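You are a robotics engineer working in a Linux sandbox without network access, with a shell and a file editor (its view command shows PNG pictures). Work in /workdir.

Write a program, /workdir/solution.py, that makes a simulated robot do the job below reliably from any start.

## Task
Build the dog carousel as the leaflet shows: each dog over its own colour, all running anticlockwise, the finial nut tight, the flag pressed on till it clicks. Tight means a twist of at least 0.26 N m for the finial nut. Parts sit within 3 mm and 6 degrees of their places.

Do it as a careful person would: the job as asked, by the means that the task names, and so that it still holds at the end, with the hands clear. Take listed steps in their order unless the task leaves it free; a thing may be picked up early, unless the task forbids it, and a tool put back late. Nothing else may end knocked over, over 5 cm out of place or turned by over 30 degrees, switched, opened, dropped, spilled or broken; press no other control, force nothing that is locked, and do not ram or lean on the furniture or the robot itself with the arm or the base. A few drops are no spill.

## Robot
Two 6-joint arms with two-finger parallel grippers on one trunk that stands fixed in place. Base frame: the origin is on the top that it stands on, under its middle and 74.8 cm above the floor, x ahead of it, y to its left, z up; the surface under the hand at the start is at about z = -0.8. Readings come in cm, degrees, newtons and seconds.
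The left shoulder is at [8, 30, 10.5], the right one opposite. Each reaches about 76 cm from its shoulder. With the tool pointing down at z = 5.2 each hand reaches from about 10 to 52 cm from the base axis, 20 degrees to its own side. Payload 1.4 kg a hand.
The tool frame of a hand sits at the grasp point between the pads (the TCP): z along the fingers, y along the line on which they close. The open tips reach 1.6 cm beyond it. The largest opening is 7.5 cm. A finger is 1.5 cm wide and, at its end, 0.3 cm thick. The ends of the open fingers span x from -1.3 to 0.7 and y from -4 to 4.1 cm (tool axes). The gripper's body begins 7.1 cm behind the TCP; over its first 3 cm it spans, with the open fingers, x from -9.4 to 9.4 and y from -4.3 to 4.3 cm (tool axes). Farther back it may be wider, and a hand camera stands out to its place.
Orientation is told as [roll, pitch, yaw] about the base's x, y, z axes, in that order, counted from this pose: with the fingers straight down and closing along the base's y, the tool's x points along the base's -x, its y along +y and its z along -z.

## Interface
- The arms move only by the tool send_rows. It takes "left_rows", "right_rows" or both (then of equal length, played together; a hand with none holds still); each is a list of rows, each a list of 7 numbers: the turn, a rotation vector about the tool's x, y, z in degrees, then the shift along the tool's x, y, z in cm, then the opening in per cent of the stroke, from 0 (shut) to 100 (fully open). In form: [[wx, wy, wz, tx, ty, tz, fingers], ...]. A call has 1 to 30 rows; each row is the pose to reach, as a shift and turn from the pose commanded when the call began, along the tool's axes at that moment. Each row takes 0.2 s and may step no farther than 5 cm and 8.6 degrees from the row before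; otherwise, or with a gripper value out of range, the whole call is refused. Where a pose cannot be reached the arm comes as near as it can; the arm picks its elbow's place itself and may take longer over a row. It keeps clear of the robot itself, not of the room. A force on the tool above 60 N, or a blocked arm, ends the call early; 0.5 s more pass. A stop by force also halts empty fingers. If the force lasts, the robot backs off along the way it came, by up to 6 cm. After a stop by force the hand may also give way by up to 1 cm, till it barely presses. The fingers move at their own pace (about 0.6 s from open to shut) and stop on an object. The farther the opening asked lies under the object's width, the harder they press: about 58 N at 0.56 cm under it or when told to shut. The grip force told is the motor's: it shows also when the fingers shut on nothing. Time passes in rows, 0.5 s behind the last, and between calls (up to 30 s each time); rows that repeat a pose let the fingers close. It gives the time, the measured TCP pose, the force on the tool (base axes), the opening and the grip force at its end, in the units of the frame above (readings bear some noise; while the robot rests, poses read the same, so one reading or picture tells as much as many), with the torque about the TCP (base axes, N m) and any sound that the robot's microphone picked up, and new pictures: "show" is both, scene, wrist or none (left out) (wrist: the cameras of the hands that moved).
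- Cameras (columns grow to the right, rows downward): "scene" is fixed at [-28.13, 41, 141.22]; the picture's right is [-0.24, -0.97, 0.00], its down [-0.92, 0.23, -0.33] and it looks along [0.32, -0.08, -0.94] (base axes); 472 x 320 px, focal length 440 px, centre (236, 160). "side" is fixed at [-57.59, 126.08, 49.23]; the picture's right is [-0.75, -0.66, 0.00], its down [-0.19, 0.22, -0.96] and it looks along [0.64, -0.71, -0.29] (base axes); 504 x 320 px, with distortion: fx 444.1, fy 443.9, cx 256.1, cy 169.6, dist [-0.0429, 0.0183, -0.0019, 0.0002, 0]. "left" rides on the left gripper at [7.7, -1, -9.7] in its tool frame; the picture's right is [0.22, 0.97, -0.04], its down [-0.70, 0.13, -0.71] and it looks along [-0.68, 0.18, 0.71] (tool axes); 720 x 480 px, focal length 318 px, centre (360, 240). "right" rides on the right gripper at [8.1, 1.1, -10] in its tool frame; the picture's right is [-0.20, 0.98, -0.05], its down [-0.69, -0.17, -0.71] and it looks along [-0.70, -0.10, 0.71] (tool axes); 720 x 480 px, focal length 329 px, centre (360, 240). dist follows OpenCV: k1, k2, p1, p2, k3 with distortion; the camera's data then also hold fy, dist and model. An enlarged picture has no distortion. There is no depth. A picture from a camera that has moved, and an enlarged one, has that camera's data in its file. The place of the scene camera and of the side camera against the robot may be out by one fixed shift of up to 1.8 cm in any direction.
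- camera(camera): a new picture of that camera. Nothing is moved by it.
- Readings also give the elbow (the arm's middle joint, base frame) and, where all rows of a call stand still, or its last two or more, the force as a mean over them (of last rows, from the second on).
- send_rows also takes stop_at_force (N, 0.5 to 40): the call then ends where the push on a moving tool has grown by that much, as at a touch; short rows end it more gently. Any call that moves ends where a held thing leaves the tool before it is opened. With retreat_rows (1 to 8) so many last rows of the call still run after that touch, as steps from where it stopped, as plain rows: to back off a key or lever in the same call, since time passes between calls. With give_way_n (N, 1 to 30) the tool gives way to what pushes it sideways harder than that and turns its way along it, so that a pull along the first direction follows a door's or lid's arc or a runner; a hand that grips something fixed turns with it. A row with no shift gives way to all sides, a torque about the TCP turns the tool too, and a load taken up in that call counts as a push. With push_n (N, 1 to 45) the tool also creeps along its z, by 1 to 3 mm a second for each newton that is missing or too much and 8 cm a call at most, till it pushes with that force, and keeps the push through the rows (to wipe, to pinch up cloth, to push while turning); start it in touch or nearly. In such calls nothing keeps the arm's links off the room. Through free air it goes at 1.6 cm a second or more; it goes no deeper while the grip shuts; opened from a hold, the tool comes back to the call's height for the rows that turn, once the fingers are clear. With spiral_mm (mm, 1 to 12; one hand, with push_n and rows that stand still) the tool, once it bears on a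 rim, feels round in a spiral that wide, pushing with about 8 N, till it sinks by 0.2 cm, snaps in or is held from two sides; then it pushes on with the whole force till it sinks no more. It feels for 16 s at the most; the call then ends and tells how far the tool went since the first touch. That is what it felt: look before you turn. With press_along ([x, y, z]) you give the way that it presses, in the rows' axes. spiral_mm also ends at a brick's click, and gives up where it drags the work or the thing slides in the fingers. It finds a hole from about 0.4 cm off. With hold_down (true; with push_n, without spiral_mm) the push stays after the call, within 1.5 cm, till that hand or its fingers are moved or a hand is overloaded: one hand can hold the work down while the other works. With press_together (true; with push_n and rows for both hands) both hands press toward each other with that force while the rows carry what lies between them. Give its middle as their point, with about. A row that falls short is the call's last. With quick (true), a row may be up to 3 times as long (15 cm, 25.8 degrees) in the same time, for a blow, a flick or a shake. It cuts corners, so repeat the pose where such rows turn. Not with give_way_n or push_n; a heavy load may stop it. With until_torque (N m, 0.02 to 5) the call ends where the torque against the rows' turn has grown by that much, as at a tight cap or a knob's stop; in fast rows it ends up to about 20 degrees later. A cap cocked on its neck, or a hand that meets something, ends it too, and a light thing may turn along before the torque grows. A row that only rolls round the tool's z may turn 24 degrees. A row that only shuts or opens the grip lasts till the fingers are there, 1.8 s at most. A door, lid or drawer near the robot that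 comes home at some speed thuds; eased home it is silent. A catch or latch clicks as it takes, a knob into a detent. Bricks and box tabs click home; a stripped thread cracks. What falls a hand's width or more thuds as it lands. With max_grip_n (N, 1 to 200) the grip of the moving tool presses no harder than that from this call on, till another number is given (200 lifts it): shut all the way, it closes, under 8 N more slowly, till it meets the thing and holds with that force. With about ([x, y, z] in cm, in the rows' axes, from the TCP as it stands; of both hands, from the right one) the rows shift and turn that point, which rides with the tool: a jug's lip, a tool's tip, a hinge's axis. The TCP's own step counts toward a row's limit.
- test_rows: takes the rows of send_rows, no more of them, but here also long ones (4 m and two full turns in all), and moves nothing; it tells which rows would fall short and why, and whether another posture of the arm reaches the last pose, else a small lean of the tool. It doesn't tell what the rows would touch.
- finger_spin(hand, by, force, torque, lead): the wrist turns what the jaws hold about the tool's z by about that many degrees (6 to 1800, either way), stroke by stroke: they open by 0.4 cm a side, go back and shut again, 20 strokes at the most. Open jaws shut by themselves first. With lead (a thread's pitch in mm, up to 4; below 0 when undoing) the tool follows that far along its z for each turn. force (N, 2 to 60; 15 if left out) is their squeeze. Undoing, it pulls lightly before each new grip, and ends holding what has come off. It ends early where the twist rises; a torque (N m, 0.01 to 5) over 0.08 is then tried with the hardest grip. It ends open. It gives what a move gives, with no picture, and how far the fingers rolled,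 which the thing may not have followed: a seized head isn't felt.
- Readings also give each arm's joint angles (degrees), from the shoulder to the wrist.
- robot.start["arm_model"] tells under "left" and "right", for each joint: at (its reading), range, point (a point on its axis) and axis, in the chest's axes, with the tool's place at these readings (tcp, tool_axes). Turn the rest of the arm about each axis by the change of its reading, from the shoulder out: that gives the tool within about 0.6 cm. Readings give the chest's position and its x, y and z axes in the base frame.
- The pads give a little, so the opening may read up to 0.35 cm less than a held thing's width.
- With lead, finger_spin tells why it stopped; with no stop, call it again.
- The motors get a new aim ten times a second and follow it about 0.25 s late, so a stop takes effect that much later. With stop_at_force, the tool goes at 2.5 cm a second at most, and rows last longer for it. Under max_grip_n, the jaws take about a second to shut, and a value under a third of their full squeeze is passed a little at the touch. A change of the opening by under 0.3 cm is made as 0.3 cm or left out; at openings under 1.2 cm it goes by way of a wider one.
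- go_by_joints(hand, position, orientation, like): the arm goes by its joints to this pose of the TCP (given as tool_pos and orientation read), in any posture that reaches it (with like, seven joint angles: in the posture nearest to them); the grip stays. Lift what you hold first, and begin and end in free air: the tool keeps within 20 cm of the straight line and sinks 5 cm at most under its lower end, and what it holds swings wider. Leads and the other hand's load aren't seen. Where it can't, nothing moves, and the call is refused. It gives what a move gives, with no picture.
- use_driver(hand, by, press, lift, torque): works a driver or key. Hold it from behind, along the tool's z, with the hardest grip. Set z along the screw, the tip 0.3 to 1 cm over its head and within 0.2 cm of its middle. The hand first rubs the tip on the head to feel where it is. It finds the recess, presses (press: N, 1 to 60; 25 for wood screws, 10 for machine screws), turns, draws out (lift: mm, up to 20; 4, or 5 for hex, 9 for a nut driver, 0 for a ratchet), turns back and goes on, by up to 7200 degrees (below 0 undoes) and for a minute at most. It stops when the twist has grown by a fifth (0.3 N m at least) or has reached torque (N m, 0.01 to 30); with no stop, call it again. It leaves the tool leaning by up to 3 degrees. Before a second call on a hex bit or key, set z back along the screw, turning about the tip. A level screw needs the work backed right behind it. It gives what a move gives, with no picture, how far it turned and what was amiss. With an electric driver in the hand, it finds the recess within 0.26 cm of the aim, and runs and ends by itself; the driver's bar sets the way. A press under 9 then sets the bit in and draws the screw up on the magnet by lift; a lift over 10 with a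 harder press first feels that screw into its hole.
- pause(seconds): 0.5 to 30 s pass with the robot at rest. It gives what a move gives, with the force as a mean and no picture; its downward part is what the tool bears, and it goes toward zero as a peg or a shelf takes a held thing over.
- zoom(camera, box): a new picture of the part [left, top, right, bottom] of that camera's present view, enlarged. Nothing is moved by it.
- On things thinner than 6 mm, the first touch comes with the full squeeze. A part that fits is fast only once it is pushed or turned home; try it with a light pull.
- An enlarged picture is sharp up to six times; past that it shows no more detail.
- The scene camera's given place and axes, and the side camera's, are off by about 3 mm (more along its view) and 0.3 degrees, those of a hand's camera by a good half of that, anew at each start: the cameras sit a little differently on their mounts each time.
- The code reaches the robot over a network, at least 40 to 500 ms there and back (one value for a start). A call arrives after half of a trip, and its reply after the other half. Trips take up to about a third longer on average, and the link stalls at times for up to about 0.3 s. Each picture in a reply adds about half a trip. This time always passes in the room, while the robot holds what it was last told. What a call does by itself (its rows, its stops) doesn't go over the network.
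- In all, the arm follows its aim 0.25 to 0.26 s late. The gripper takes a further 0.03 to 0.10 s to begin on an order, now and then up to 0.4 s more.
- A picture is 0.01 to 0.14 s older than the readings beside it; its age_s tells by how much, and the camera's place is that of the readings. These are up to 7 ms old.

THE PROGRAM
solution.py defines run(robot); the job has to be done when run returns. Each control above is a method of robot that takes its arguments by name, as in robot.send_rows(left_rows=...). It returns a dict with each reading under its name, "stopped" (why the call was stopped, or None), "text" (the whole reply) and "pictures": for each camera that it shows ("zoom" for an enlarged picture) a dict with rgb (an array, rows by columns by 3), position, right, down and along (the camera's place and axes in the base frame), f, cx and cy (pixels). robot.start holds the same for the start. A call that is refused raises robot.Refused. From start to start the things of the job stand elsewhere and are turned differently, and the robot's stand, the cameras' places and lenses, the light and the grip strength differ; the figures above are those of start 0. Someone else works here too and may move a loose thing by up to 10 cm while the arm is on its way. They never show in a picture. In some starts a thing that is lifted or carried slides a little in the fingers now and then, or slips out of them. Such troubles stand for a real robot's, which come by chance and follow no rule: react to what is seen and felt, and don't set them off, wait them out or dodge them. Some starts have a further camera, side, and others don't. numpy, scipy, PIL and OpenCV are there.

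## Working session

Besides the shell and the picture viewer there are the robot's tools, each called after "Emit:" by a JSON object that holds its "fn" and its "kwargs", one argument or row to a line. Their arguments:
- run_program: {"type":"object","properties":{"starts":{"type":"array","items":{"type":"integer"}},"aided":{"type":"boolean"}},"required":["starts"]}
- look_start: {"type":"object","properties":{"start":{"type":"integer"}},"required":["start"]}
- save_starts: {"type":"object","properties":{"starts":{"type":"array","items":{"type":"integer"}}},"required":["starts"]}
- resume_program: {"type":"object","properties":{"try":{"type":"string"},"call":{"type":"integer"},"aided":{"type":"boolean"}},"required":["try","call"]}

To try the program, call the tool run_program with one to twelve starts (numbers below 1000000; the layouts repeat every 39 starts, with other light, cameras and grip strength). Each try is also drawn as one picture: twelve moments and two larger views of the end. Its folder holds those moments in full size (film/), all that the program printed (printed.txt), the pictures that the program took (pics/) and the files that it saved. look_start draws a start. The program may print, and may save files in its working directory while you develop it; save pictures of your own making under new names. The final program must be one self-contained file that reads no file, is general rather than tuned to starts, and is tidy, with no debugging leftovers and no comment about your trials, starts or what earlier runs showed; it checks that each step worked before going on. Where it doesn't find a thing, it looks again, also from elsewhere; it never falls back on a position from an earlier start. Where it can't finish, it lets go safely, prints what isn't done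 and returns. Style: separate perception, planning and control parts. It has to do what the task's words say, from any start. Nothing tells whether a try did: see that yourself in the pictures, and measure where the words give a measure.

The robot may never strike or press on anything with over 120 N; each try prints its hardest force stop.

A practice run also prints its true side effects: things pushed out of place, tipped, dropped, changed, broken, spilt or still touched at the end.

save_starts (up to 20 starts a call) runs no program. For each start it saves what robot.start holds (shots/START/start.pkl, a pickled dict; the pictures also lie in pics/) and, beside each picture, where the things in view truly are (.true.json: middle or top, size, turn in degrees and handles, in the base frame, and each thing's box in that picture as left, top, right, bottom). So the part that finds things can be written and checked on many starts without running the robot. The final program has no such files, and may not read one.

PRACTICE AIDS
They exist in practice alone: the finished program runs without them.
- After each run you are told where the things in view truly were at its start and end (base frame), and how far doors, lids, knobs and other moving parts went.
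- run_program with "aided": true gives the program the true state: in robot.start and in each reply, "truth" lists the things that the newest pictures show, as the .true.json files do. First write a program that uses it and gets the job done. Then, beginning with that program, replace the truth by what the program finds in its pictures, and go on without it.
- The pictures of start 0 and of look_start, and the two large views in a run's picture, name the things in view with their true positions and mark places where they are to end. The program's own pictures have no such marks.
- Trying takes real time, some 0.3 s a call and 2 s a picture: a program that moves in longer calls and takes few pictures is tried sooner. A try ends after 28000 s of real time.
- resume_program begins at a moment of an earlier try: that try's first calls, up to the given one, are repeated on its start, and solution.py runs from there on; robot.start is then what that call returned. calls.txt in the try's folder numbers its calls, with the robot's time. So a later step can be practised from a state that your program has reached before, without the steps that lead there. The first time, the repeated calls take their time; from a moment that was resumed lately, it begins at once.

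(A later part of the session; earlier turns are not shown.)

```bash
cd /workdir && cat src/m_arm.py && sed -n 90,188p src/a_geom.py
```

```text
# ======================================================================================
# Control: one arm
# ======================================================================================

class Trouble(Exception):
    """A step did not work out; it may be tried afresh."""


class Arm:
    """Moves one soft arm. Each joint trails its aim by its play, which is made up for here."""

    PLAY = np.array([0.16, 0.53, 0.5, 0.5, 0.45, 0.36])
    HELD_UP = 6.0  # a joint that trails by more than this is not free
    WRIST_FRICTION = 0.08  # N m in the reading of a twist about the vertical

    def __init__(self, robot, name):
        self.robot, self.name = robot, name
        self.nominal, self.kinematics = (Kinematics(robot.start["arm_model"][name]) for _ in range(2))
        self._read(robot.start)
        self._restart(self.reading)
        self.opening, self.clicked = 100.0, False
        camera = robot.start["pictures"][name]
        self.lens = inverse(self.reading) @ Picture.told(camera)
        self.field = np.array([camera["cx"], camera["cy"]]) / camera["f"]
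        self.body = Body(self.kinematics, self.lens[:3, 3])

    def where(self):
        """The tool's true pose, as far as the arm is calibrated."""
        return self.kinematics.forward(self.joints)

    def eye(self):
        return place(self.where(), self.lens[:3, 3])

    def spheres(self, margin=0.0):
        return self.body.balls(self.joints, self.width, margin)

    def screen(self, margin=0.2):
        """Spheres for all of the arm that may stand in a camera's way."""
        return np.vstack([self.spheres(), self.body.root(self.joints)]) + [0, 0, 0, margin]

    def follow(self, waypoints, pace=1.0):
        """Moves through joint waypoints, by at most pace (cm) a row. Tells why it was stopped, if so."""
        aims, begin, at = [], self.joints, self.joints
        for joints in self._paced([at, *waypoints], pace):
            step = np.where(np.abs(joints - at) > 0.05, joints - at, 0.0)
            self.lag = self.lag + np.where(step, 0.7, 0.3) * (np.sign(step) * self.PLAY - self.lag)
            self.wander = self.wander * math.exp(-np.abs(step).max() / 2)
            at = at + step
            aims.append(at + self.lag + self.sag + self.wander)
        self.goal = at
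        stopped = self.send(self._tools(aims))
        if not stopped:
            trail, went = aims[-1] - self.joints - self.sag, self.joints - begin
            if np.abs(trail + self.sag).max() > self.HELD_UP:
                self._let_up()
                return "held up"
            self.lag = np.where(went * np.sign(self.lag) > 0.12, np.sign(self.lag) * self.PLAY,
                                np.clip(trail - self.wander, -self.PLAY, self.PLAY))
            self.sag, self.wander = self.sag + 0.2 * (trail - self.lag), 0.8 * (trail - self.lag)
            self.goal = self.joints
        return stopped

    def line(self, tool, pace=1.0):
        """Moves the tool straight to a pose."""
        start = self.kinematics.forward(self.goal)
        distance, angle = gap(start, tool)
        count = int(max(distance, angle / 3)) + 1
        joints, margin = self.kinematics.solve([blend(start, tool, (k + 1) / count) for k in range(count)])
        if margin.min() < -0.9:
            raise Trouble(f"the {self.name} arm is at the end of its reach")
        return self.follow(joints, pace)

    def settle(self, tool, tolerance=0.06, point=(0, 0, 0), pace=1.0, tries=6):
        """Moves straight to a pose and corrects until a point that rides on the tool is there."""
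        for _ in range(tries):
            if self.line(tool, pace):
                raise Trouble(f"the {self.name} arm was stopped")
            if norm(place(self.where(), point) - place(tool, point)) < tolerance:
                break

    def lower(self, tool, step=0.12, give=0.5):
        """Creeps down to a pose, till it is there or held up. Tells by how much it stays short."""
        sag, wander, free = self.sag, self.wander, self._pressing()
        softness = max(1.0, self._below(self.nominal.lead(self.joints, PAD, -UP)[0]) / 0.3)
        step, give = step * softness, give * softness
        for _ in range(int(3 * (self.where()[2, 3] - tool[2, 3]) / step) + 8):
            left = self.where()[2, 3] - tool[2, 3]
            if left < 0.05 or self._pressing() - free > give or self.line(shifted(tool, max(left - step, 0) * UP), 0.5):
                break
        short = self.where()[2, 3] - tool[2, 3]
        if self._pressing() - free > 0.25:
            self.sag, self.wander = sag, 0 * wander
            self.follow([self.joints])
        return short

    def _pressing(self):
        """How far the aim lies below the tool, beyond the joints' play."""
        return self._below(self.sag + self.wander)

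    def _below(self, lead):
        return self.reading[2, 3] - self.nominal.forward(self.joints + lead)[2, 3]

    def press(self, tools, forces, ways=-UP, **options):
        """Leads the tool through poses, one a row, while its pads press with the given forces."""
        joints = self.kinematics.solve(tools)[0]
        lag = np.clip(np.diff(joints, axis=0, prepend=[self.goal]) / 0.1, -1, 1) * self.PLAY
        aims = joints + self.sag + lag + self.kinematics.lead(joints, PAD, np.reshape(forces, (-1, 1)) * ways)
        self.goal = joints[-1]
        return self.send(self._tools(aims), **options)

    def ease(self, force):
        """Takes back the force with which the tool presses down."""
        forces = np.linspace(force, 0, int(force / 5) + 2)[1:]
        self.press([self.where()] * len(forces), forces)

    def twist(self):
        """The torque with which the held thing resists a clockwise turn."""
        return self.torque[2] - self.WRIST_FRICTION

    def open(self, width):
        opening = float(np.clip(100 * width / STROKE, 0, 100))
        if abs(opening - self.opening) > 1:
            self.opening = opening
            self.send([self.aim] * 2)

    def shut(self, force):
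        self.opening = 0.0
        self.send([self.aim] * 4, max_grip_n=force)

    def holds(self, width):
        return -0.5 < self.width - width < 0.3

    def send(self, aims, **options):
        """Sends commanded poses as rows. Tells why the arm fell short of them, or None."""
        steps = [self.aim]
        for aim in aims:
            distance, angle = gap(steps[-1], aim)
            count, last = int(max(distance / 4.9, angle / 8.4)) + 1, steps[-1]
            steps += [blend(last, aim, (k + 1) / count) for k in range(count)]
        for first in range(1, len(steps), 30):
            moves = inverse(self.aim) @ np.array(steps[first:first + 30])
            rows = [[*turn_vector(m[:3, :3]).tolist(), *m[:3, 3].tolist(), self.opening] for m in moves]
            try:
                reply = self.robot.send_rows(**{self.name + "_rows": rows}, **options)
            except self.robot.Refused as refusal:
                raise Trouble(f"the {self.name} arm refused a move: {refusal}") from refusal
            self.clicked |= bool(re.search(r"heard.*(click|snap)", reply["text"]))
            self.aim = steps[first + len(rows) - 1]
            self._read(reply)
            if reply["stopped"]:
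                self._restart(self.reading)
                return reply["stopped"]
            if "out of reach" in reply["text"]:
                self._let_up()
                return "out of reach"
        return None

    def _let_up(self):
        """Makes the present pose the commanded one."""
        place_now = {key: self.reply[f"{self.name}_{reading}"] for key, reading in
                     (("position", "tool_pos"), ("orientation", "orientation"), ("like", "joint angles"))}
        with contextlib.suppress(self.robot.Refused):
            reply, self.aim = self.robot.go_by_joints(hand=self.name, **place_now), self.reading
            self._read(reply)
        self._restart(self.aim)

    def _tools(self, aims):
        return self.nominal.chain(np.clip(aims, *(self.nominal.limits + [0.3, -0.3]).T))[0]

    def _paced(self, waypoints, pace):
        """One set of joint angles for each row, slower towards both ends."""
        dense = np.vstack([np.linspace(a, b, int(np.abs(b - a).max() / 2) + 2) for a, b in zip(waypoints, waypoints[1:])])
        tools = self.nominal.chain(dense)[0]
        shift, swing = (np.sqrt((np.diff(part, axis=0) ** 2).sum((1, 2))) for part in (tools[:, :3, 3:], tools[:, :3, :3]))
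        run = np.concatenate([[0], np.cumsum(np.maximum(shift, 20 * swing) + 1e-9)])
        marks = [0.0]
        while marks[-1] < run[-1]:
            marks.append(marks[-1] + min(pace, 0.8 + marks[-1], 0.4 + 0.45 * (run[-1] - marks[-1])))
        return np.stack([np.interp(marks[1:], run, column) for column in dense.T], 1)

    def _read(self, reply):
        rotation = Rotation.from_euler("xyz", reply[self.name + "_orientation"], degrees=True).as_matrix()
        self.reading = pose(reply[self.name + "_tool_pos"], rotation @ POINTING_DOWN)
        self.joints = self.nominal.joints(self.reading)
        self.width, self.reply = float(reply[self.name + "_width"]), reply
        self.force, self.torque = (np.array(reply[self.name + key], float) for key in ("_force", "_torque"))

    def _restart(self, aim):
        self.aim, self.goal = aim, self.joints
        self.lag, self.sag, self.wander = np.zeros((3, 6))
def gap(a, b):
    """Distance and angle between two poses."""
    return norm(a[:3, 3] - b[:3, 3]), norm(turn_vector(a[:3, :3].T @ b[:3, :3]))


def swing_onto(a, b):
    """The rotation vector that takes one direction to another by the shortest way."""
    return unit(np.cross(a, b)) * angle_between(a, b)


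def levelled(frame, z):
    return pose([*frame[:2, 3], z], turn(swing_onto(frame[:3, 2], UP)) @ frame[:3, :3])


def twist(a, b):
    """Turn and shift that lead from pose b to pose a."""
    return np.concatenate([turn_vector(a[:3, :3] @ b[:3, :3].T), a[:3, 3] - b[:3, 3]])


class Kinematics:
    """Closed-form model of one arm. Joints: swing, shoulder, elbow, wrist pitch, wrist tilt, roll."""

    SHOULDER_OUT, SHOULDER_UP = 2.0, 10.5
    UPPER, FORE, FORE_BEND = 26.4, 25.224, 13.76
    WRIST, HAND, CRANK = 7.4, 16.63, 4.4
    STIFFNESS = np.array([80.0, 80.0, 80.0, 10.0, 10.0, 10.0])  # N m per radian

    def __init__(self, model):
        self.base = np.array([model["point"][0][0], model["point"][0][1], 0.0])
        self.offsets = np.zeros(6)
        self.sense = np.sign(model["axis"][0][2])
        self.limits = np.delete(np.array(model["range"], float), 2, axis=0)

    def chain(self, joints):
        """Tool poses, and the shoulder, elbow and two wrist points, for rows of joint angles."""
        q = np.radians(np.atleast_2d(joints) + self.offsets)
        swing = self.sense * q[:, 0]
        zero = np.zeros(len(q))
        out = np.stack([np.cos(swing), np.sin(swing), zero], 1)
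        side = np.stack([-np.sin(swing), np.cos(swing), zero], 1)

        def pitched(angle):
            return np.sin(angle)[:, None] * out + np.cos(angle)[:, None] * UP

        shoulder = self.base + self.SHOULDER_OUT * out + self.SHOULDER_UP * UP
        elbow = shoulder + self.UPPER * pitched(q[:, 1])
        wrist = elbow + self.FORE * pitched(q[:, 1] + q[:, 2] - math.radians(self.FORE_BEND))
        pitch = q[:, 1] + q[:, 2] + q[:, 3]
        ahead, back = pitched(pitch), pitched(pitch + math.pi / 2)
        centre = wrist + self.WRIST * ahead
        tilt = (-self.sense * (q[:, 4] - math.pi / 2))[:, None]
        z = np.cos(tilt) * ahead + np.sin(tilt) * side
        across = np.cos(tilt) * side - np.sin(tilt) * ahead
        roll = (self.sense * q[:, 5])[:, None]
        x = np.cos(roll) * back + np.sin(roll) * across
        y = np.cos(roll) * across - np.sin(roll) * back
        tool = np.zeros((len(q), 4, 4))
        tool[:, :3, 0], tool[:, :3, 1], tool[:, :3, 2] = x, y, z
        tool[:, :3, 3] = centre + self.HAND * z + self.CRANK * x
        tool[:, 3, 3] = 1.0
        return tool, np.stack([shoulder, elbow, wrist, centre], 1)

    def forward(self, joints):
        return self.chain(joints)[0][0]

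    def solve(self, tools):
        """Joint angles for tool poses, and how far (degrees) they stay inside the joint limits."""
        tools = np.asarray(tools).reshape(-1, 4, 4)
        x, z = tools[:, :3, 0], tools[:, :3, 2]
        centre = tools[:, :3, 3] - self.HAND * z - self.CRANK * x - self.base
        swing = np.arctan2(centre[:, 1], centre[:, 0])
        zero = np.zeros(len(tools))
        out = np.stack([np.cos(swing), np.sin(swing), zero], 1)
        side = np.stack([-np.sin(swing), np.cos(swing), zero], 1)
        tilt = np.arcsin(np.clip((z * side).sum(1), -1, 1))
        pitch = math.pi - np.arctan2((z * out).sum(1), -z[:, 2])
        back = np.cos(pitch)[:, None] * out - np.sin(pitch)[:, None] * UP
        roll = np.arctan2((x * np.cross(z, back)).sum(1), (x * back).sum(1))
        far = np.hypot(centre[:, 0], centre[:, 1]) - self.SHOULDER_OUT - self.WRIST * np.sin(pitch)
        high = centre[:, 2] - self.SHOULDER_UP - self.WRIST * np.cos(pitch)
        cosine = (far ** 2 + high ** 2 - self.UPPER ** 2 - self.FORE ** 2) / (2 * self.UPPER * self.FORE)
        bend = np.arccos(np.clip(cosine, -1, 1))
        shoulder = np.arctan2(far, high) - np.arctan2(self.FORE * np.sin(bend),
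                                                      self.UPPER + self.FORE * np.cos(bend))
        elbow = bend + math.radians(self.FORE_BEND)
        joints = np.degrees(np.stack([self.sense * swing, shoulder, elbow, pitch - shoulder - elbow,
                                      math.pi / 2 - self.sense * tilt, self.sense * roll], 1)) - self.offsets
        return joints, np.where(cosine > 0.995, -1.0, self.margin(joints))

    def margin(self, joints):
        return np.minimum(joints - self.limits[:, 0], self.limits[:, 1] - joints).min(-1)

    def joints(self, tool):
        return self.solve(tool)[0][0]

    def lead(self, joints, point, force):
        """By how much the joints' aims must lead them for a point on the tool to press with a force."""
        here, *there = (self.chain(joints + step)[0][:, :3] @ [*point, 1] for step in np.eye(7, 6, -1) / 100)
        return np.degrees(np.degrees(((there - here) * force).sum(-1)).T / self.STIFFNESS)
```

```bash
cd /workdir && cat src/f_plan.py
```

```text
# ======================================================================================
# Planning: how to take a part and where to bring it
# ======================================================================================

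PAD = np.array([-0.2, 0.0, 1.1])
FINGER_TIPS = np.array([[0.45, 0, FINGER_END], [-0.75, 0, FINGER_END]])
PINCHES = {  # axis of the part along which the fingers close, the point between them, width, cost
    "foot": [(1, (0, 0, 0.5), 2 * FOOT_RADIUS, 0)],
    "column": [(1, (0, 0, z), 2 * COLUMN_RADIUS, cost) for z, cost in ((5.5, 0), (7.8, 0.5))],
    "pole": [(1, (0, 0, z), 2 * POLE_RADIUS, cost) for z, cost in ((8.2, 0), (10.2, 0.4))],
    "ceiling": [(1, (0, 0, CEILING_TOP + 0.85), 2 * KNOB_RADIUS, 0)],
    "roof": [(1, (0, 0, HUB_BOTTOM + 0.7), 2 * HUB_RADIUS, 0)],
    "nut": [(1, (0, 0, 0.8), 2 * NUT_RADIUS, 0)],
    "flag": [(1, (0, 0, 0.95), 2 * CAP_RADIUS, 0)],
    **dict.fromkeys(DOGS, [(1, (0, 0, 1.3), 2 * DOG_HALF, 0), (1, (0.9, 0, 1.3), 2 * DOG_HALF, 0.5),
                           (1, (-0.9, 0, 1.3), 2 * DOG_HALF, 0.5), (0, (-0.08, 0, 1.1), 3.4, 2.0),
                           (0, (0.17, 0, 2.2), 4.88, 2.5)]),
}
ASTRIDE = [(1, (0, 0, CAP_HEIGHT + 1.1), 0.62, 0)]  # the fingers at both sides of the flag's staff, over its cap
OPEN_BY, LOOSEN_BY = 1.7, 0.9
APPROACH, LIFT, HOVER = 4.0, 3.5, 1.8
FIRST_TURN = 75.0
DOG_ENDS = [(-1.4, 1.45), (1.85, 2.5)]  # x and z of the places on rump and head where a fingertip may push
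STAND_OFF, SHOVE = 0.5, 5
DARING = 2.0
LEANINGS = np.array([pose(rotation=turn(lean * heading(side)) @ turn(yaw * UP) @ POINTING_DOWN)
                     for lean in (8, 20, 35, 50, 65) for side in range(0, 360, 30) for yaw in range(0, 360, 30)])


@dataclass
class Move:
    """An arm takes a part at tool, has it at hold in the tool, and lets it go at a height of drop over target.

    With a push, the fingers stay shut and go on from tool by that much.
    """
    arm: object
    tool: np.ndarray
    hold: np.ndarray
    width: float
    cost: float = 0.0
    target: np.ndarray = None
    drop: float = 0.0
    final: bool = True
    push: np.ndarray = None


def cheapest(moves):
    return min(moves, key=lambda move: move.cost, default=None)


def likenesses(kind, frame):
    """The poses that stand for the same place of a part."""
    if kind in DOGS:
        return [frame]
    if abs(frame[2, 2]) > 0.95:
        return [frame @ spin(angle) for angle in range(0, 360, 15)]
    return [frame @ spin(bearing(frame[2, :2]))]


def grips(kind, frame, scale, pinches):
    """The ways to hold a part: the tool poses that take it so, the width between the fingers, and a cost."""
    floor = place(frame, outline_points(kind) * scale)[:, 2].min()
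    frames = np.array(likenesses(kind, frame))
    rolls = (0, -12, 12) if len(frames) == 1 and kind not in DOGS + ("pole",) else (0,)
    for (axis, point, width, cost), roll in itertools.product(pinches, rolls):
        closing, point = (frames[0] @ spin(roll))[:3, axis], place(frames[0], np.array(point) * scale)
        if abs(closing[2]) > 0.35:
            continue
        lowest = max(floor + 0.12 + abs(closing[2]) * (width + OPEN_BY + 0.5) / 2, point[2] - 0.6)
        for y, lean in itertools.product([closing, -closing][:1 + (len(frames) == 1)], np.arange(-32, 50, 6)):
            x = unit(np.cross(UP, y))
            tool = pose(point, turn(-lean * y) @ np.stack([x, y, np.cross(x, y)], 1)) @ pose(-PAD)
            tool = shifted(tool, UP * max(lowest - place(tool, FINGER_TIPS)[:, 2].min(), 0))
            dislike = (0.03 * abs(lean - 4) if kind == "pole" else 0.012 * abs(lean - 12)) + 0.06 * max(lean - 30, 0)
            yield frames @ inverse(frames[0]) @ tool, width * scale, cost + dislike + 0.15 * abs(roll)


def backed(tool, distance):
    """Tool poses drawn back, mostly along their own axis."""
    return shifted(tool @ pose([0, 0, -0.7 * distance]), 0.35 * distance * UP)


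def clockwise(tool, axis, angles):
    """Tool poses turned by each of the angles about the vertical through a point."""
    return [turned_about(tool, axis, -angle * UP) for angle in angles]


def strain(kinematics, tools, force=0.0):
    """How awkward tool poses are for an arm that presses down with a force; infinite where it cannot take them."""
    joints, margin = kinematics.solve(tools)
    if force:
        margin = np.minimum(margin, kinematics.margin(joints + kinematics.lead(joints, PAD, -force * UP)))
    elbow, tilt = joints[:, 2], np.abs(joints[:, 4] - 90)
    cost = (0.1 * np.maximum(8 - margin, 0) + 0.03 * np.maximum(tilt - 25, 0) + 0.004 * np.abs(joints[:, 5])
            + 0.04 * np.maximum(50 - elbow, 0) + 0.04 * np.maximum(elbow - 135, 0))
    return np.where((margin > 2.5) & (tilt < 62) & (elbow > 28) & (elbow < 158), cost, np.inf)


def cramp(clearance, least=0.25):
    return np.where(clearance > least, 2.0 * np.maximum(1.3 - clearance, 0) ** 2, np.inf)


def aversion(part, arm, tools):
    """The cost of tool poses for being like those in which the arm has failed with the part."""
    times = sum(np.exp(-((tools - failed) ** 2 * [4, 4, 4, 0.02]).sum((1, 2))) for other, failed in part.failures if other is arm)
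    return np.where(times < 2.8, 1.5 * times, np.inf)


class Planner:
    """Plans the moves of the parts. With daring, a hand may come that much nearer to the robot than is usual."""

    def __init__(self, world, arms, daring=0.0):
        self.world, self.arms, self.daring = world, arms, daring

    def stands(self):
        """The robot's own fixed parts, and a fence on its right, where the cameras show too little."""
        bases = [pose(arm.kinematics.base * [1, 1, 0] + self.world.table * UP) for arm in self.arms]
        middle = shifted(blend(*bases, 0.5), [-6, 0, 0])
        return ([Block.post(middle, 6.5, 0, 4), Block(shifted(middle, [-16, 0, 0]), [19, 5, 100]),
                 Block(pose([30, -70, 0]), [60, 20, 90])]
                + [Block(base, [5.9 - self.daring, 11.6, 2.4]) for base in bases]
                + [Block.post(base, 6.0, 0, 11) for base in bases])

    def space(self, arm, width, without=None, load=None, more=(), below=0.0):
        roots = [Block.post(pose(other.kinematics.base), 5.5 + ARM_GAP, 0, 20) for other in self.arms if other is not arm]
        blocks = self.stands() + roots + self.world.blocks(without) + list(more)
        return Space(arm.body, blocks, self.world.table - below, min(width, STROKE), load, 4.5 - self.daring)

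    def nearest(self, frame):
        """The arms, the one nearer to a place first."""
        return sorted(self.arms, key=lambda arm: norm(frame[:3, 3] - arm.kinematics.base))

    def next_part(self):
        """The part that is due. Of the poles the handiest goes first, into the farthest socket."""
        world = self.world
        part = next((part for part in world.parts if not part.done), None)
        if part is None or part.kind != "pole" or not world.deck.known():
            return part
        poles = [pole for pole in world.all("pole") if not pole.done]
        part = next((pole for pole in poles if pole.parent is not world.rack or not pole.known()), None) or min(
            poles, key=lambda pole: min((move.cost for move in self.takings(pole, pole.where())), default=np.inf))
        if part.parent is not world.deck:
            base = self.nearest(world.deck.where())[0].kinematics.base
            part.socket = max(set(range(len(DOGS))) - {pole.socket for pole in world.built("pole")},
                              key=lambda socket: norm(world.seat(Part("pole", socket=socket))[:3, 3] - base))
        return part

    def when_due(self, part):
        return Planner(self.world.foreseen(part), self.arms)

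    def endangered(self):
        """The loose parts that a hand can take now, but not when the carousel beside them has grown."""
        world = self.world
        for part in world.parts:
            if part.parent is None and part.known() and world.deck.known() and gap(part.frame, world.deck.frame)[0] < 18:
                if not self.when_due(part).takings(part, part.frame) and self.pickings(part):
                    yield part

    def takings(self, part, frame, swing=0.0, force=0.0):
        """For each arm and grip the best way to take the part from a pose, the cheapest first.

        With swing and force the part is then to be turned clockwise and pressed down.
        """
        world, moves = self.world, []
        own = blocks_of(part.kind, frame, world.scale)
        pinches = ASTRIDE if force and part.kind == "flag" else PINCHES[part.kind]
        for (tools, width, dislike), arm in itertools.product(grips(part.kind, frame, world.scale, pinches), self.arms):
            stages = [tools, backed(tools, APPROACH), shifted(tools, LIFT * UP)]
            work = clockwise(tools, frame[:3, 3], np.linspace(0, swing, int(swing / 30) + 1) if force else [])
            cost = np.max([strain(arm.kinematics, stage) for stage in stages]
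                          + [strain(arm.kinematics, stage, force) for stage in work], 0)
            able, wide = np.flatnonzero(np.isfinite(cost)), min(width + OPEN_BY, STROKE)
            able = able[Space(arm.body, own, world.table, wide).tool_clearance(tools[able], 0.1) > 0.03]
            able = able[Space(arm.body, own, -np.inf, width).tool_clearance(tools[able], 0.1) > -0.2]
            if not len(able):
                continue
            space = self.space(arm, wide, part, below=1.0)
            room = np.min([space.tool_clearance(stage[able], 1.3) for stage in stages + work + [backed(tools, 2)]], 0)
            mess = Space(arm.body, world.clutter, -np.inf, wide).tool_clearance(tools[able], 1.0)
            cost = cost[able] + cramp(room) + 1.5 * (1 - mess) + dislike + aversion(part, arm, tools[able])
            if np.isfinite(cost.min()):
                tool = tools[able[cost.argmin()]]
                moves.append(Move(arm, tool, inverse(tool) @ frame, width, float(cost.min())))
        return sorted(moves, key=lambda move: move.cost)

    def pickings(self, part):
        """The ways to take a part from where it is; daring ones if there are no others."""
        return self.takings(part, part.where()) or Planner(self.world, self.arms, DARING).takings(part, part.where())

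    def turning(self, part, swings, force):
        """The move that takes a seated part so as to press it down and turn it far, and the swing of that turn."""
        ways = [(move, swing) for swing in swings for move in self.takings(part, part.where(), swing, force)]
        return min(ways, key=lambda way: way[0].cost - way[1] / 50, default=(None, 0))

    def seating(self, part, move):
        """The move completed by the best way down to the part's seat, or None."""
        arm, seat, stroke = move.arm, self.world.seat(part), self.world.stroke(part.kind)
        heights = np.linspace(stroke + HOVER, 0, int((stroke + HOVER) / 0.7) + 2)
        targets = np.array(likenesses(part.kind, seat))
        tools = targets @ inverse(move.hold)
        cost = np.maximum(*(strain(arm.kinematics, shifted(tools, h * UP)) for h in (max(heights[0], 4.0), stroke / 2)))
        cost += aversion(part, arm, tools)
        if part.kind == "nut":
            cost += strain(arm.kinematics, *clockwise(tools, seat[:3, 3], [FIRST_TURN]))
        ignored = part
        if part.kind == "flag":
            ignored, = self.world.built("nut")
            nut = Space(arm.body, blocks_of("nut", ignored.where(), self.world.scale), -np.inf, move.width)
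            cost[nut.tool_clearance(shifted(tools, 0.5 * bool(part.holder()) * UP), 0.2) < 0.1] = np.inf
        best, space = None, self.space(arm, move.width + LOOSEN_BY, ignored)
        for k in np.argsort(cost)[:8]:
            if cost[k] + move.cost >= (best.cost if best else np.inf):
                break
            room = np.minimum.accumulate(space.tool_clearance([shifted(tools[k], h * UP) for h in heights], 1.3))
            total = move.cost + cost[k] + cramp(room, 0.3) + (0.35 if part.kind in DOGS else 0.12) * heights
            total[heights > max(stroke - 2.5, 0)] = np.inf
            if total.min() < (best.cost if best else np.inf):
                best = replace(move, cost=total.min(), target=targets[k], drop=heights[total.argmin()], final=True)
        return best

    def direct(self, part, takings):
        best = None
        for taking in takings:
            if best and taking.cost > best.cost - 0.1 * best.drop:
                break
            move = self.seating(part, taking)
            if move and (best is None or move.cost < best.cost):
                best = move
        return best

    def laying(self, part, move, frame):
        """The move completed by setting the part down on the table, or None."""
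        targets = likenesses(part.kind, frame)
        if part.kind in DOGS and abs(move.hold[1, 0]) > 0.7:
            targets = [shifted(frame @ pose(rotation=turn([tilt, 0, 0])), 0.025 * abs(tilt) * UP)
                       for tilt in (0, -8, 8, -15, 15)]
        elif part.kind not in DOGS and len(targets) == 1:
            targets = [targets[0] @ spin(side - bearing(move.hold[1])) for side in (90, -90)]
        tips = place(inverse(move.hold), FINGER_TIPS)
        targets = np.array([shifted(t, max(self.world.table + 0.1 - place(t, tips)[:, 2].min(), 0) * UP) for t in targets])
        tools = targets @ inverse(move.hold)
        space = self.space(move.arm, move.width + LOOSEN_BY, part, more=self.world.clutter, below=0.3)
        stages = [tools, shifted(tools, (LIFT + 1) * UP)]
        cost = np.max([strain(move.arm.kinematics, t) + cramp(space.tool_clearance(t, 1.3)) for t in stages], 0)
        fall = targets[:, 2, 3] - frame[2, 3]
        cost += np.where(fall < (1.2 if part.holder() else 0.4), 2 * fall, np.inf)
        if np.isfinite(cost.min()):
            return replace(move, cost=move.cost + cost.min(), target=targets[cost.argmin()], drop=0.0, final=False)
        return None

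    def free_spots(self, part, count):
        """Separate places for the part among the kit's other parts, the handiest first."""
        world = self.world
        low, high = world.area.min(0), world.area.max(0)
        spots = np.array([[x, y, world.table + 0.7] for x in np.arange(low[0], high[0], 1.5)
                          for y in np.arange(low[1], high[1], 1.5)
                          if cv2.pointPolygonTest(world.area, (float(x), float(y)), False) > 0])
        room = np.min([block.distance(spots) for block in self.stands() + world.blocks(part) + world.clutter], 0)
        room -= np.linalg.norm(outline_points(part.kind)[:, :2], axis=1).max() * world.scale
        reach = np.linalg.norm(spots - self.nearest(world.deck.where())[0].kinematics.base, axis=1)
        cost = (0.05 * np.linalg.norm(spots - part.where()[:3, 3], axis=1) + 0.2 * np.maximum(np.abs(reach - 32) - 7, 0)
                - 0.5 * np.minimum(room, 4.5) + np.where(room > 0.8, 0, np.inf))
        while count and np.isfinite(cost.min()):
            spot, count = spots[cost.argmin()], count - 1
            cost[np.linalg.norm(spots - spot, axis=1) < 5] = np.inf
            yield pose([*spot[:2], world.table])

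    def relay(self, part, takings):
        """A move that sets the part down so that it can be taken to its seat, else stands it up, else puts it back."""
        back = replace(takings[0], target=takings[0].tool @ takings[0].hold, final=False)
        best, least, tried = back if part.holder() else None, np.inf, 0
        yaw, ways, later = bearing(self.world.seat(part)[:3, 0]), rests(part.kind), self.when_due(part)
        present = int(np.argmax([rest[2, :3] @ part.where()[2, :3] for rest in ways]))
        frames = [spin(yaw + angle) @ scaled(ways[k], self.world.scale) for k in sorted({0, present})
                  for angle in ([0] if is_round(part.kind, ways[k]) else [0, 60, -60, 120, -120, 180])]
        for spot in self.free_spots(part, 10):
            for frame in spot @ frames:
                move = next(filter(None, (self.laying(part, taking, frame) for taking in takings)), None)
                if move:
                    onward = later.direct(part, later.takings(part, frame))
                    cost = move.cost + (onward.cost if onward else 50)
                    best, least = (move, cost) if cost < least else (best, least)
                    tried += 4 if onward else 1
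                    if tried >= 12:
                        return best
        return best

    def pushings(self, part, point, push):
        """For each arm the best way to set the shut fingertips before a point of a part and to push it on."""
        tips = np.vstack([FINGER_TIPS + [0, y, 0] for y in (-0.28, 0.28)]) @ LEANINGS[:, :3, :3].transpose(0, 2, 1)
        tools = LEANINGS.copy()
        tools[:, :3, 3] = point - STAND_OFF * unit(push) - tips[np.arange(len(tips)), (tips @ push).argmax(1)]
        before = [backed(tools, far) for far in (0, 2, APPROACH)]
        stages = before + [shifted(tools, STAND_OFF * unit(push) + share * push) for share in (0.5, 1)]
        for arm in self.arms:
            cost = np.max([strain(arm.kinematics, stage) for stage in stages], 0) + aversion(part, arm, tools)
            own = Space(arm.body, blocks_of(part.kind, part.where(), self.world.scale), self.world.table - 0.25, 0.0)
            able, space = np.flatnonzero(np.isfinite(cost)), self.space(arm, 0.0, part, below=1.0)
            for stage in before:
                able = able[own.tool_clearance(stage[able], STAND_OFF) > STAND_OFF - 0.12]
            cost = cost[able] + cramp(np.min([space.tool_clearance(stage[able], 1.3) for stage in stages], 0))
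            if np.isfinite(cost).any():
                tool = tools[able[cost.argmin()]]
                yield Move(arm, tool, inverse(tool) @ part.where(), 0.0, float(cost.min()), push=push)

    def straightening(self, dog):
        """The push on rump or head that turns a mounted dog towards its right heading, or None."""
        frame, skew, moves = dog.where(), np.radians(np.clip(self.world.skew(dog), -25, 25)), []
        for x, z in DOG_ENDS:
            point = place(frame, np.array([x, np.sign(x * skew) * DOG_HALF, z]) * self.world.scale)
            moves += self.pushings(dog, point, -x * skew * frame[:3, 1])
        return cheapest(moves)

    def shoving(self, part):
        """The push that brings a loose part to where it can be taken, or None."""
        world, frame, moves = self.world, part.where(), []
        edge = place(frame, outline_points(part.kind) * world.scale)
        middle = np.append(place(frame, np.array(PINCHES[part.kind][0][1]) * world.scale)[:2], edge[:, 2].min() + 0.4)
        for way in map(heading, range(0, 360, 30)):
            track = edge + np.arange(3 * SHOVE + 1)[:, None, None] * way
            room = np.min([block.distance(track).min(1) for block in self.stands() + world.blocks(part) + world.clutter], 0)
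            stops = [far for far in SHOVE * np.arange(1, 4) if room[:far + 1].min() >= min(room[0] - 0.05, 1.0)]
            onward = [far + move.cost for far in stops for move in self.takings(part, shifted(frame, far * way))]
            if stops:
                behind = (middle - edge[np.abs((edge - middle) @ np.cross(UP, way)) < 1.0]) @ way
                moves += [replace(move, cost=move.cost + min(onward, default=40) - min(room[SHOVE], 3.0))
                          for move in self.pushings(part, middle - behind.max() * way, SHOVE * way)]
        return cheapest(moves)

    def move(self, part, due, takings=None):
        """The next move of a part towards its seat, or, before it is due, to a better place to wait; or None."""
        takings = takings or self.pickings(part)
        if takings:
            return due and self.direct(part, takings) or self.relay(part, takings)
        return None if part.parent else self.shoving(part)
```

```bash
cd /workdir && cat exp/dbg.py; cat exp/lim.py; cat dev/build.py; cat dev/ld.py; cat dev/mvs; cat dev/lg; grep -n "CAP_\|FLAG\|flag" src/b_shapes.py src/d_space.py src/e_world.py; ls runs/036_start33 | head -50
```

```text
import sys, pickle, time, io, base64, zlib, traceback, os
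np.set_printoptions(precision=2, suppress=True, linewidth=220)
G = globals()
OUT = G.get("OUT", "")


class Tap:
    def __init__(s, robot, n=0):
        s.r, s.n, s.start, s.Refused, s.log, s.t0, s.c0 = robot, n, robot.start, robot.Refused, [], time.time(), time.process_time()
        s.f = open(OUT + "log.txt", "w", 1); s.g = open(OUT + "moves.txt", "w", 1)

    def __getattr__(s, name):
        def call(**kw):
            r = getattr(s.r, name)(**kw); s.n += 1
            s.log.append((s.n, name, kw, {k: v for k, v in r.items() if k not in ("pictures", "scene", "left", "right", "side", "zoom")}))
            extra = [l for l in r["text"].split("\n") if l and not l.startswith(("left_", "right_", "chest", "time_s", "stops so far")) and "f, cx and cy" not in l and "joints allow" not in l]
            if extra and name not in ("camera", "zoom"): say("  >", name, " | ".join(extra)[:300])
            return r
        return call


def say(*a):
    print(f"[{TAP.n} {time.time() - TAP.t0:.0f}s c{time.process_time() - TAP.c0:.0f}]", *a, file=TAP.f)


class Pk(pickle.Pickler):
    def persistent_id(s, o):
        if isinstance(o, Tap): return "TAP"
        if isinstance(o, type) and G.get(o.__name__) is o and o.__module__ == Tap.__module__: return o.__name__


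class Up(pickle.Unpickler):
    def persistent_load(s, k): return G[k]


def dump(o, name):
    b = io.BytesIO(); Pk(b).dump(o); open(OUT + name, "wb").write(zlib.compress(b.getvalue(), 1))


def undump(b): return Up(io.BytesIO(zlib.decompress(b))).load()


def overlay(p, figs, text=""):
    im = np.ascontiguousarray(np.clip(p.rgb[..., ::-1] * 150 / p.level, 0, 255).astype(np.uint8))
    if any(f.fitted for f in figs):
        e = Edges(p, figs)
        if len(e.owner):
            u = p.project(e.points())[0]; m, st = e.search(u, 5)
            for a, b, c in zip(u, m, st):
                cv2.circle(im, tuple(np.round(a * 16).astype(int).tolist()), 16, (0, 255, 0) if abs(b) < 1.8 and c > .2 else (0, 0, 255) if c > .2 else (255, 0, 255), -1, cv2.LINE_AA, 4)
    cv2.putText(im, text, (4, 18), 0, .6, (0, 255, 255), 2)
    return im


def hook(cls, name, before=None, after=None):
    cls = G.get(cls); f = getattr(cls, name, None)
    if f is None: return
    def g(s, *a, **k):
        m = before(s, *a, **k) if before else None
        r = f(s, *a, **k)
        if after: after(s, m, r, *a, **k)
        return r
    setattr(cls, name, g)


LAST = {}
hook("Fit", "refine", after=lambda s, m, r, *a: LAST.update(fit=s))


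def shot(tag):
    fit = LAST["fit"]
    for k, p in enumerate(fit.pictures[:3]):
        cv2.imwrite(f"{OUT}o{TAP.n:04d}_{tag}_{k}.jpg", overlay(p, fit.figures, f"{TAP.n} {tag}"), [1, 88])


def sup(f): return f"{f.found}/{f.expected}"
def at(F): return f"{F[:3, 3]}y{bearing(F[:3, 0]):.0f}" + (f"t{angle_between(F[:3, 2], UP):.1f}" if F[2, 2] < .99999 else "")
def snap(tag): return lambda s, *a, **k: dump((BUILDER, a, k), f"s{TAP.n:04d}_{tag}.pk")
def mv(m): return "None" if m is None else f"{m.arm.name} w{m.width:.1f} lean{angle_between(m.tool[:3, 2], -UP):.0f} q{m.arm.kinematics.joints(m.tool).round()} drop{m.drop:.1f} c{m.cost:.1f} {'' if m.final else 'RELAY ' + at(m.target)}{'' if m.push is None else f'PUSH {m.push}'}"


def _lay(s, m, r, p, hidden):
    say("layout", r, f"scale {s.world.scale:.3f}", "missing", [q.kind for q in s.world.all() if q.frame is None], "deck", at(s.world.deck.where()) if r else "")
    cv2.imwrite(f"{OUT}o{TAP.n:04d}_layout.jpg", overlay(p, list(s.figures({None: []}).values())))
hook("Eyes", "lay_out", after=_lay)
def _cal(s, m, r, c):
    F = LAST["fit"].figures; say("look", c.arm.name, r, sum(f.found for f in F), f"{support_of(F):.2f}", c.arm.joints.round(), c.state[:12], f"{100 * c.state[12]:.2f}%"); shot("cal")
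hook("Eyes", "calibrate", after=_cal)
def _fit(s, m, r, part, guesses, ps, *a):
    F = r[1]; who = sys._getframe(2).f_code.co_name; own = [F[p] for p in [part] + s.world.on(part)]
    msg = f"  {who} {part.kind} {r[0]:.2f} n{sum(f.expected for f in own)} g{len(guesses)} p{len(ps)} d{twist(F[part].now(), moved(part.where(), ps[0].links if who == 'measure' else []))}"
    if who == "measure": msg += f" deck {sup(F[s.world.deck])}{twist(F[s.world.deck].now(), s.world.deck.frame)[2:5]}" + (f" pole {sup(F[s.world.carrier(part.kind)])}" if part.kind in DOGS + ("flag",) else "")
    if who == "inspect" and part.parent is s.world.deck: msg += f" seat{twist(F[part].now(), s.world.seat(part))[[2, 5]]}"
    elif ps[0].links: msg += f" hand{ps[0].links[0].value()[3:6]}"
    say(msg); LAST["fit"] = Fit(ps, list(F.values())); shot(who.strip("_")[:3] + "_" + part.kind)
hook("Eyes", "_fit", after=_fit)
hook("Builder", "aim", snap("aim"))
hook("Builder", "sight", snap("sight"))
def _adv(s, part, due):
    say("== ADVANCE", part.kind + " EARLY" * (not due), "held" if part.holder() else part.parent.kind if part.parent else ""); dump(s, f"k{TAP.n:04d}_{part.kind}.pk")
    if G.get("STOP") and STOP(s, part): raise KeyboardInterrupt
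hook("Builder", "advance", _adv)
hook("Builder", "choose", lambda s, part, move: say("plan", part.kind, at(part.where()), mv(move)))
hook("Part", "lose", lambda s: say("!! LOSE", s.kind, sys._getframe(2).f_code.co_name, "sure" if s.sure else ""))
hook("Eyes", "find", lambda s, search: [p for p in s.world.all() if p.frame is None], lambda s, m, r, search: say("  find", *[f"{p.kind} {at(p.where()) if p.known() else None}" for p in m]))
hook("Arm", "press", after=lambda s, m, r, tools, forces, *a, **k: say(f"  press {np.ravel(forces)[-1]:.0f} F{s.force} T{s.torque} err{twist(s.where(), tools[-1])[2:]}", r or ""))
hook("Space", "way_out", after=lambda s, m, r, q, *a: len(r) and say("  out", twist(s.kinematics.forward(r[-1]), s.kinematics.forward(q))[3:], s.clearance(np.vstack([q, r]), 1.5)[[0, -1]]))
hook("Arm", "shut", after=lambda s, m, r, *a: say("  shut", s.width, s.reply.get(s.name + "_grip_force")))
hook("Arm", "lower", lambda s, *a, **k: TAP.n, lambda s, m, r, *a, **k: say(f"  lower {TAP.n - m} calls, short {r:.2f} F{s.force}"))
hook("Mover", "watcher", after=lambda s, m, r, arm, point, *a, **k: say("  watcher", r and (r.joints.round(), (r.where() @ r.lens)[:3, 3] - point)))
hook("Builder", "trim", lambda s: (say("== ADVANCE trim"), dump(s, f"k{TAP.n:04d}_trim.pk")))
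hook("Scout", "audit", after=lambda s, m, r, dogs: say("  audit", *[f"{d.kind} {s.world.skew(d):.1f}" for d in dogs]))
hook("Trouble", "__init__", lambda s, *a: say("!! TROUBLE", *a))
hook("Arm", "line", lambda s, tool, *a, **k: LAST.update(line=tool), lambda *a, **k: LAST.update(line=None))
def _send(s, m, r, aims, **k):
    T = LAST.get("line")
    print(TAP.n, s.name[0], len(aims), "at", s.where()[:3, 3], "trail", twist(s.aim, s.reading)[3:], "err", twist(s.where(), T) if T is not None else "", "F", s.force, "T", s.torque, "w", s.width, file=TAP.g)
hook("Arm", "send", after=_send)
hook("Builder", "__init__", lambda s, robot: G.update(BUILDER=s))

plain_run = run


def go_on(B):
    try:
        for end in ("ceiling", "flag", None)[sum(bool(p.parent) for p in B.world.all("ceiling", "flag")):]: B.assemble(end); B.trim()
    except Trouble as t: print("Giving up", t)
    B.retire(); print(B.undone())


def run(robot):
    global TAP, BUILDER
    TAP = Tap(robot, G.get("RESUME_AT", 0))
    import faulthandler, resource; faulthandler.enable(TAP.f)
    try:
        if "RESUME" in G:
            BUILDER = undump(base64.b64decode(RESUME)); G.get("resumed", go_on)(BUILDER)
        else:
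            G.get("main", plain_run)(TAP)
    except KeyboardInterrupt: pass
    except Exception:
        say(traceback.format_exc()); print(traceback.format_exc()[-400:])
    finally:
        say("END"); dump(BUILDER, f"k{TAP.n:04d}_end.pk"); pickle.dump(TAP.log, open(OUT + "calls.pkl", "wb"))
        print(f"calls {TAP.n} wall {time.time() - TAP.t0:.0f} cpu {time.process_time() - TAP.c0:.0f} MB {resource.getrusage(resource.RUSAGE_SELF).ru_maxrss // 1024}")
TR = [0]
hook("Builder", "recover", lambda s, part: TR.__setitem__(0, TR[0] + 1))
def STOP(B, part): return time.time() - TAP.t0 > 6000 or TR[0] >= 12
"""build.py [--final] [--resume file.pk] [extra.py ...]"""
import sys,glob,base64,re
a=sys.argv[1:];s=''.join(open(f).read() for f in sorted(glob.glob('/workdir/src/*.py')))
if a[:1]!=['--final']:
    s+=open('/workdir/exp/dbg.py').read()
    if a[:1]==['--resume']:
        n=int(re.search(r'/[ks](\d+)_',a[1])[1]);s+=f"\nRESUME_AT={n}\nRESUME={base64.b64encode(open(a[1],'rb').read())!r}\n";a=a[2:];print('resume at',n)
    for f in a:s+='\n\n'+open(f).read()
compile(s,'solution.py','exec');open('/workdir/solution.py','w').write(s)
exec(open('/workdir/dev/lib.py').read().replace("exec(open('/workdir/exp/base.py').read().replace('def run(','def xrun('))","import pickle,time;DOWN=POINTING_DOWN"))
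OUT='/tmp/x/';exec(compile(open('/workdir/exp/dbg.py').read(),'/workdir/exp/dbg.py','exec'))
class _R: start=None;Refused=Exception
TAP=Tap(_R);TAP.f=sys.stdout
def load(f):
    global BUILDER
    o=undump(open(glob.glob(f)[0],'rb').read());BUILDER=o[0] if isinstance(o,tuple) else o;return o
import json
def repic(d,n,B):
    """the hand picture of call n, with the arms set as they were"""
    L=pickle.load(open(d+'/calls.pkl','rb'))
    for k,name,kw,r in L:
        if k>=n: break
        for A in B.arms:
            if A.name+'_rows' in kw: A._read(r)
    P=[c[0] for c in L if c[1] in('camera','zoom')];f=sorted(glob.glob(d+'/pics/*.png'),key=lambda f:int(f.split('/')[-1].split('_')[0]))[P.index(n)-len(P)];data=json.load(open(f[:-4]+'.json'));data['rgb']=cv2.imread(f)[...,::-1]
    class R:
        def camera(s,camera):return {'pictures':{camera:data}}
    B.eyes.robot=R();return B.eyes.hand(B.arms[kw['camera']=='right'])
#!/bin/bash
awk -v a=$2 -v b=$3 '$1>=a && $1<=b' $1/moves.txt | sed -E 's/  +/ /g; s/\[ /[/g; s/ \]/]/g; s/([ \[-])0\./\1./g; s/ T \[[^]]*\]//; s/err \[[^ ]+ [^ ]+ [^ ]+ /e[/'
#!/bin/bash
# lg dir pattern [width]
grep -E -- "${2:-.}" $1/log.txt | grep -E '^\[' | grep -v 'so far: [0-9]*$' | sed -E 's/^\[([0-9]+) [0-9]+s c[0-9]+\]/\1/; s/  +/ /g; s/\[ /[/g; s/ \]/]/g; s/([ \[-])0\./\1./g' | cut -c1-${3:-170}
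src/b_shapes.py:27:CAP_RADIUS, CAP_HEIGHT, STAFF_RADIUS, FLAG_TOP = 0.79, 1.3, 0.13, 4.2
src/b_shapes.py:162:        "flag": [(0, 0, "blue"), (CAP_RADIUS, 0, "blue"), (CAP_RADIUS, CAP_HEIGHT, "blue"),
src/b_shapes.py:163:                 (STAFF_RADIUS, CAP_HEIGHT, "gold"), (STAFF_RADIUS, FLAG_TOP, "gold"), (0, FLAG_TOP)],
src/b_shapes.py:168:    shapes["flag"].append((Plate(PENNANT, 0.02, "blue"), origin))
src/b_shapes.py:182:              "flag": "blue", **{colour: colour for colour in DOGS}}
src/b_shapes.py:192:    return UP * 0.4 * FLAG_TOP if kind == "flag" else SHAPES[kind][0][0].middle
src/b_shapes.py:200:             "flag": [(0.34, 0.94, 0), (0.34, -0.94, 0), upright],
src/b_shapes.py:216:    return kind not in DOGS + ("flag", "deck", "rack") and abs(frame[2, 2]) > 0.95
src/d_space.py:54:        "flag": [(CAP_RADIUS, 0, CAP_HEIGHT), (STAFF_RADIUS, CAP_HEIGHT, FLAG_TOP)],
src/d_space.py:58:        "flag": [((1.2, 0, 3.45), (1.1, 0.1, 0.35))],
src/e_world.py:13:    "nut": (NUT_LEVEL, MAST_TOP), "flag": (NUT_LEVEL + NUT_SHOULDER, NUT_LEVEL + NUT_TOP),
src/e_world.py:17:         "ceiling", "roof", "nut", "flag")
src/e_world.py:115:        """What a part goes onto: a dog's pole, the flag's nut, or else the deck."""
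src/e_world.py:116:        pins = self.built("nut") if kind == "flag" else [pole for pole in self.built("pole") if DOGS[pole.socket] == kind]
src/e_world.py:121:        raised = sum(self.height(nut) for nut in self.built("nut")) if part.kind == "flag" else 0.0
calls.pkl
calls.txt
film
film.png
k0094_flag.pk
k0114_foot.pk
k0184_column.pk
k0184_foot.pk
k0255_column.pk
k0255_pole.pk
k0306_pole.pk
k0354_pole.pk
k0411_pole.pk
k0455_pole.pk
k0503_pole.pk
k0545_blue.pk
k0545_pole.pk
k0603_blue.pk
k0603_green.pk
k0632_green.pk
k0693_green.pk
k0693_yellow.pk
k0715_yellow.pk
k0769_orange.pk
k0769_yellow.pk
k0781_orange.pk
k0788_orange.pk
k0795_orange.pk
k0819_orange.pk
k0882_orange.pk
k0882_red.pk
k0932_purple.pk
k0932_red.pk
k0985_purple.pk
k0985_trim.pk
k1084_ceiling.pk
k1148_ceiling.pk
k1148_roof.pk
k1212_nut.pk
k1212_roof.pk
k1260_nut.pk
k1564_trim.pk
k1584_flag.pk
k1651_flag.pk
k1691_flag.pk
k1694_flag.pk
k1740_flag.pk
k1779_flag.pk
k1819_flag.pk
k1855_flag.pk
```

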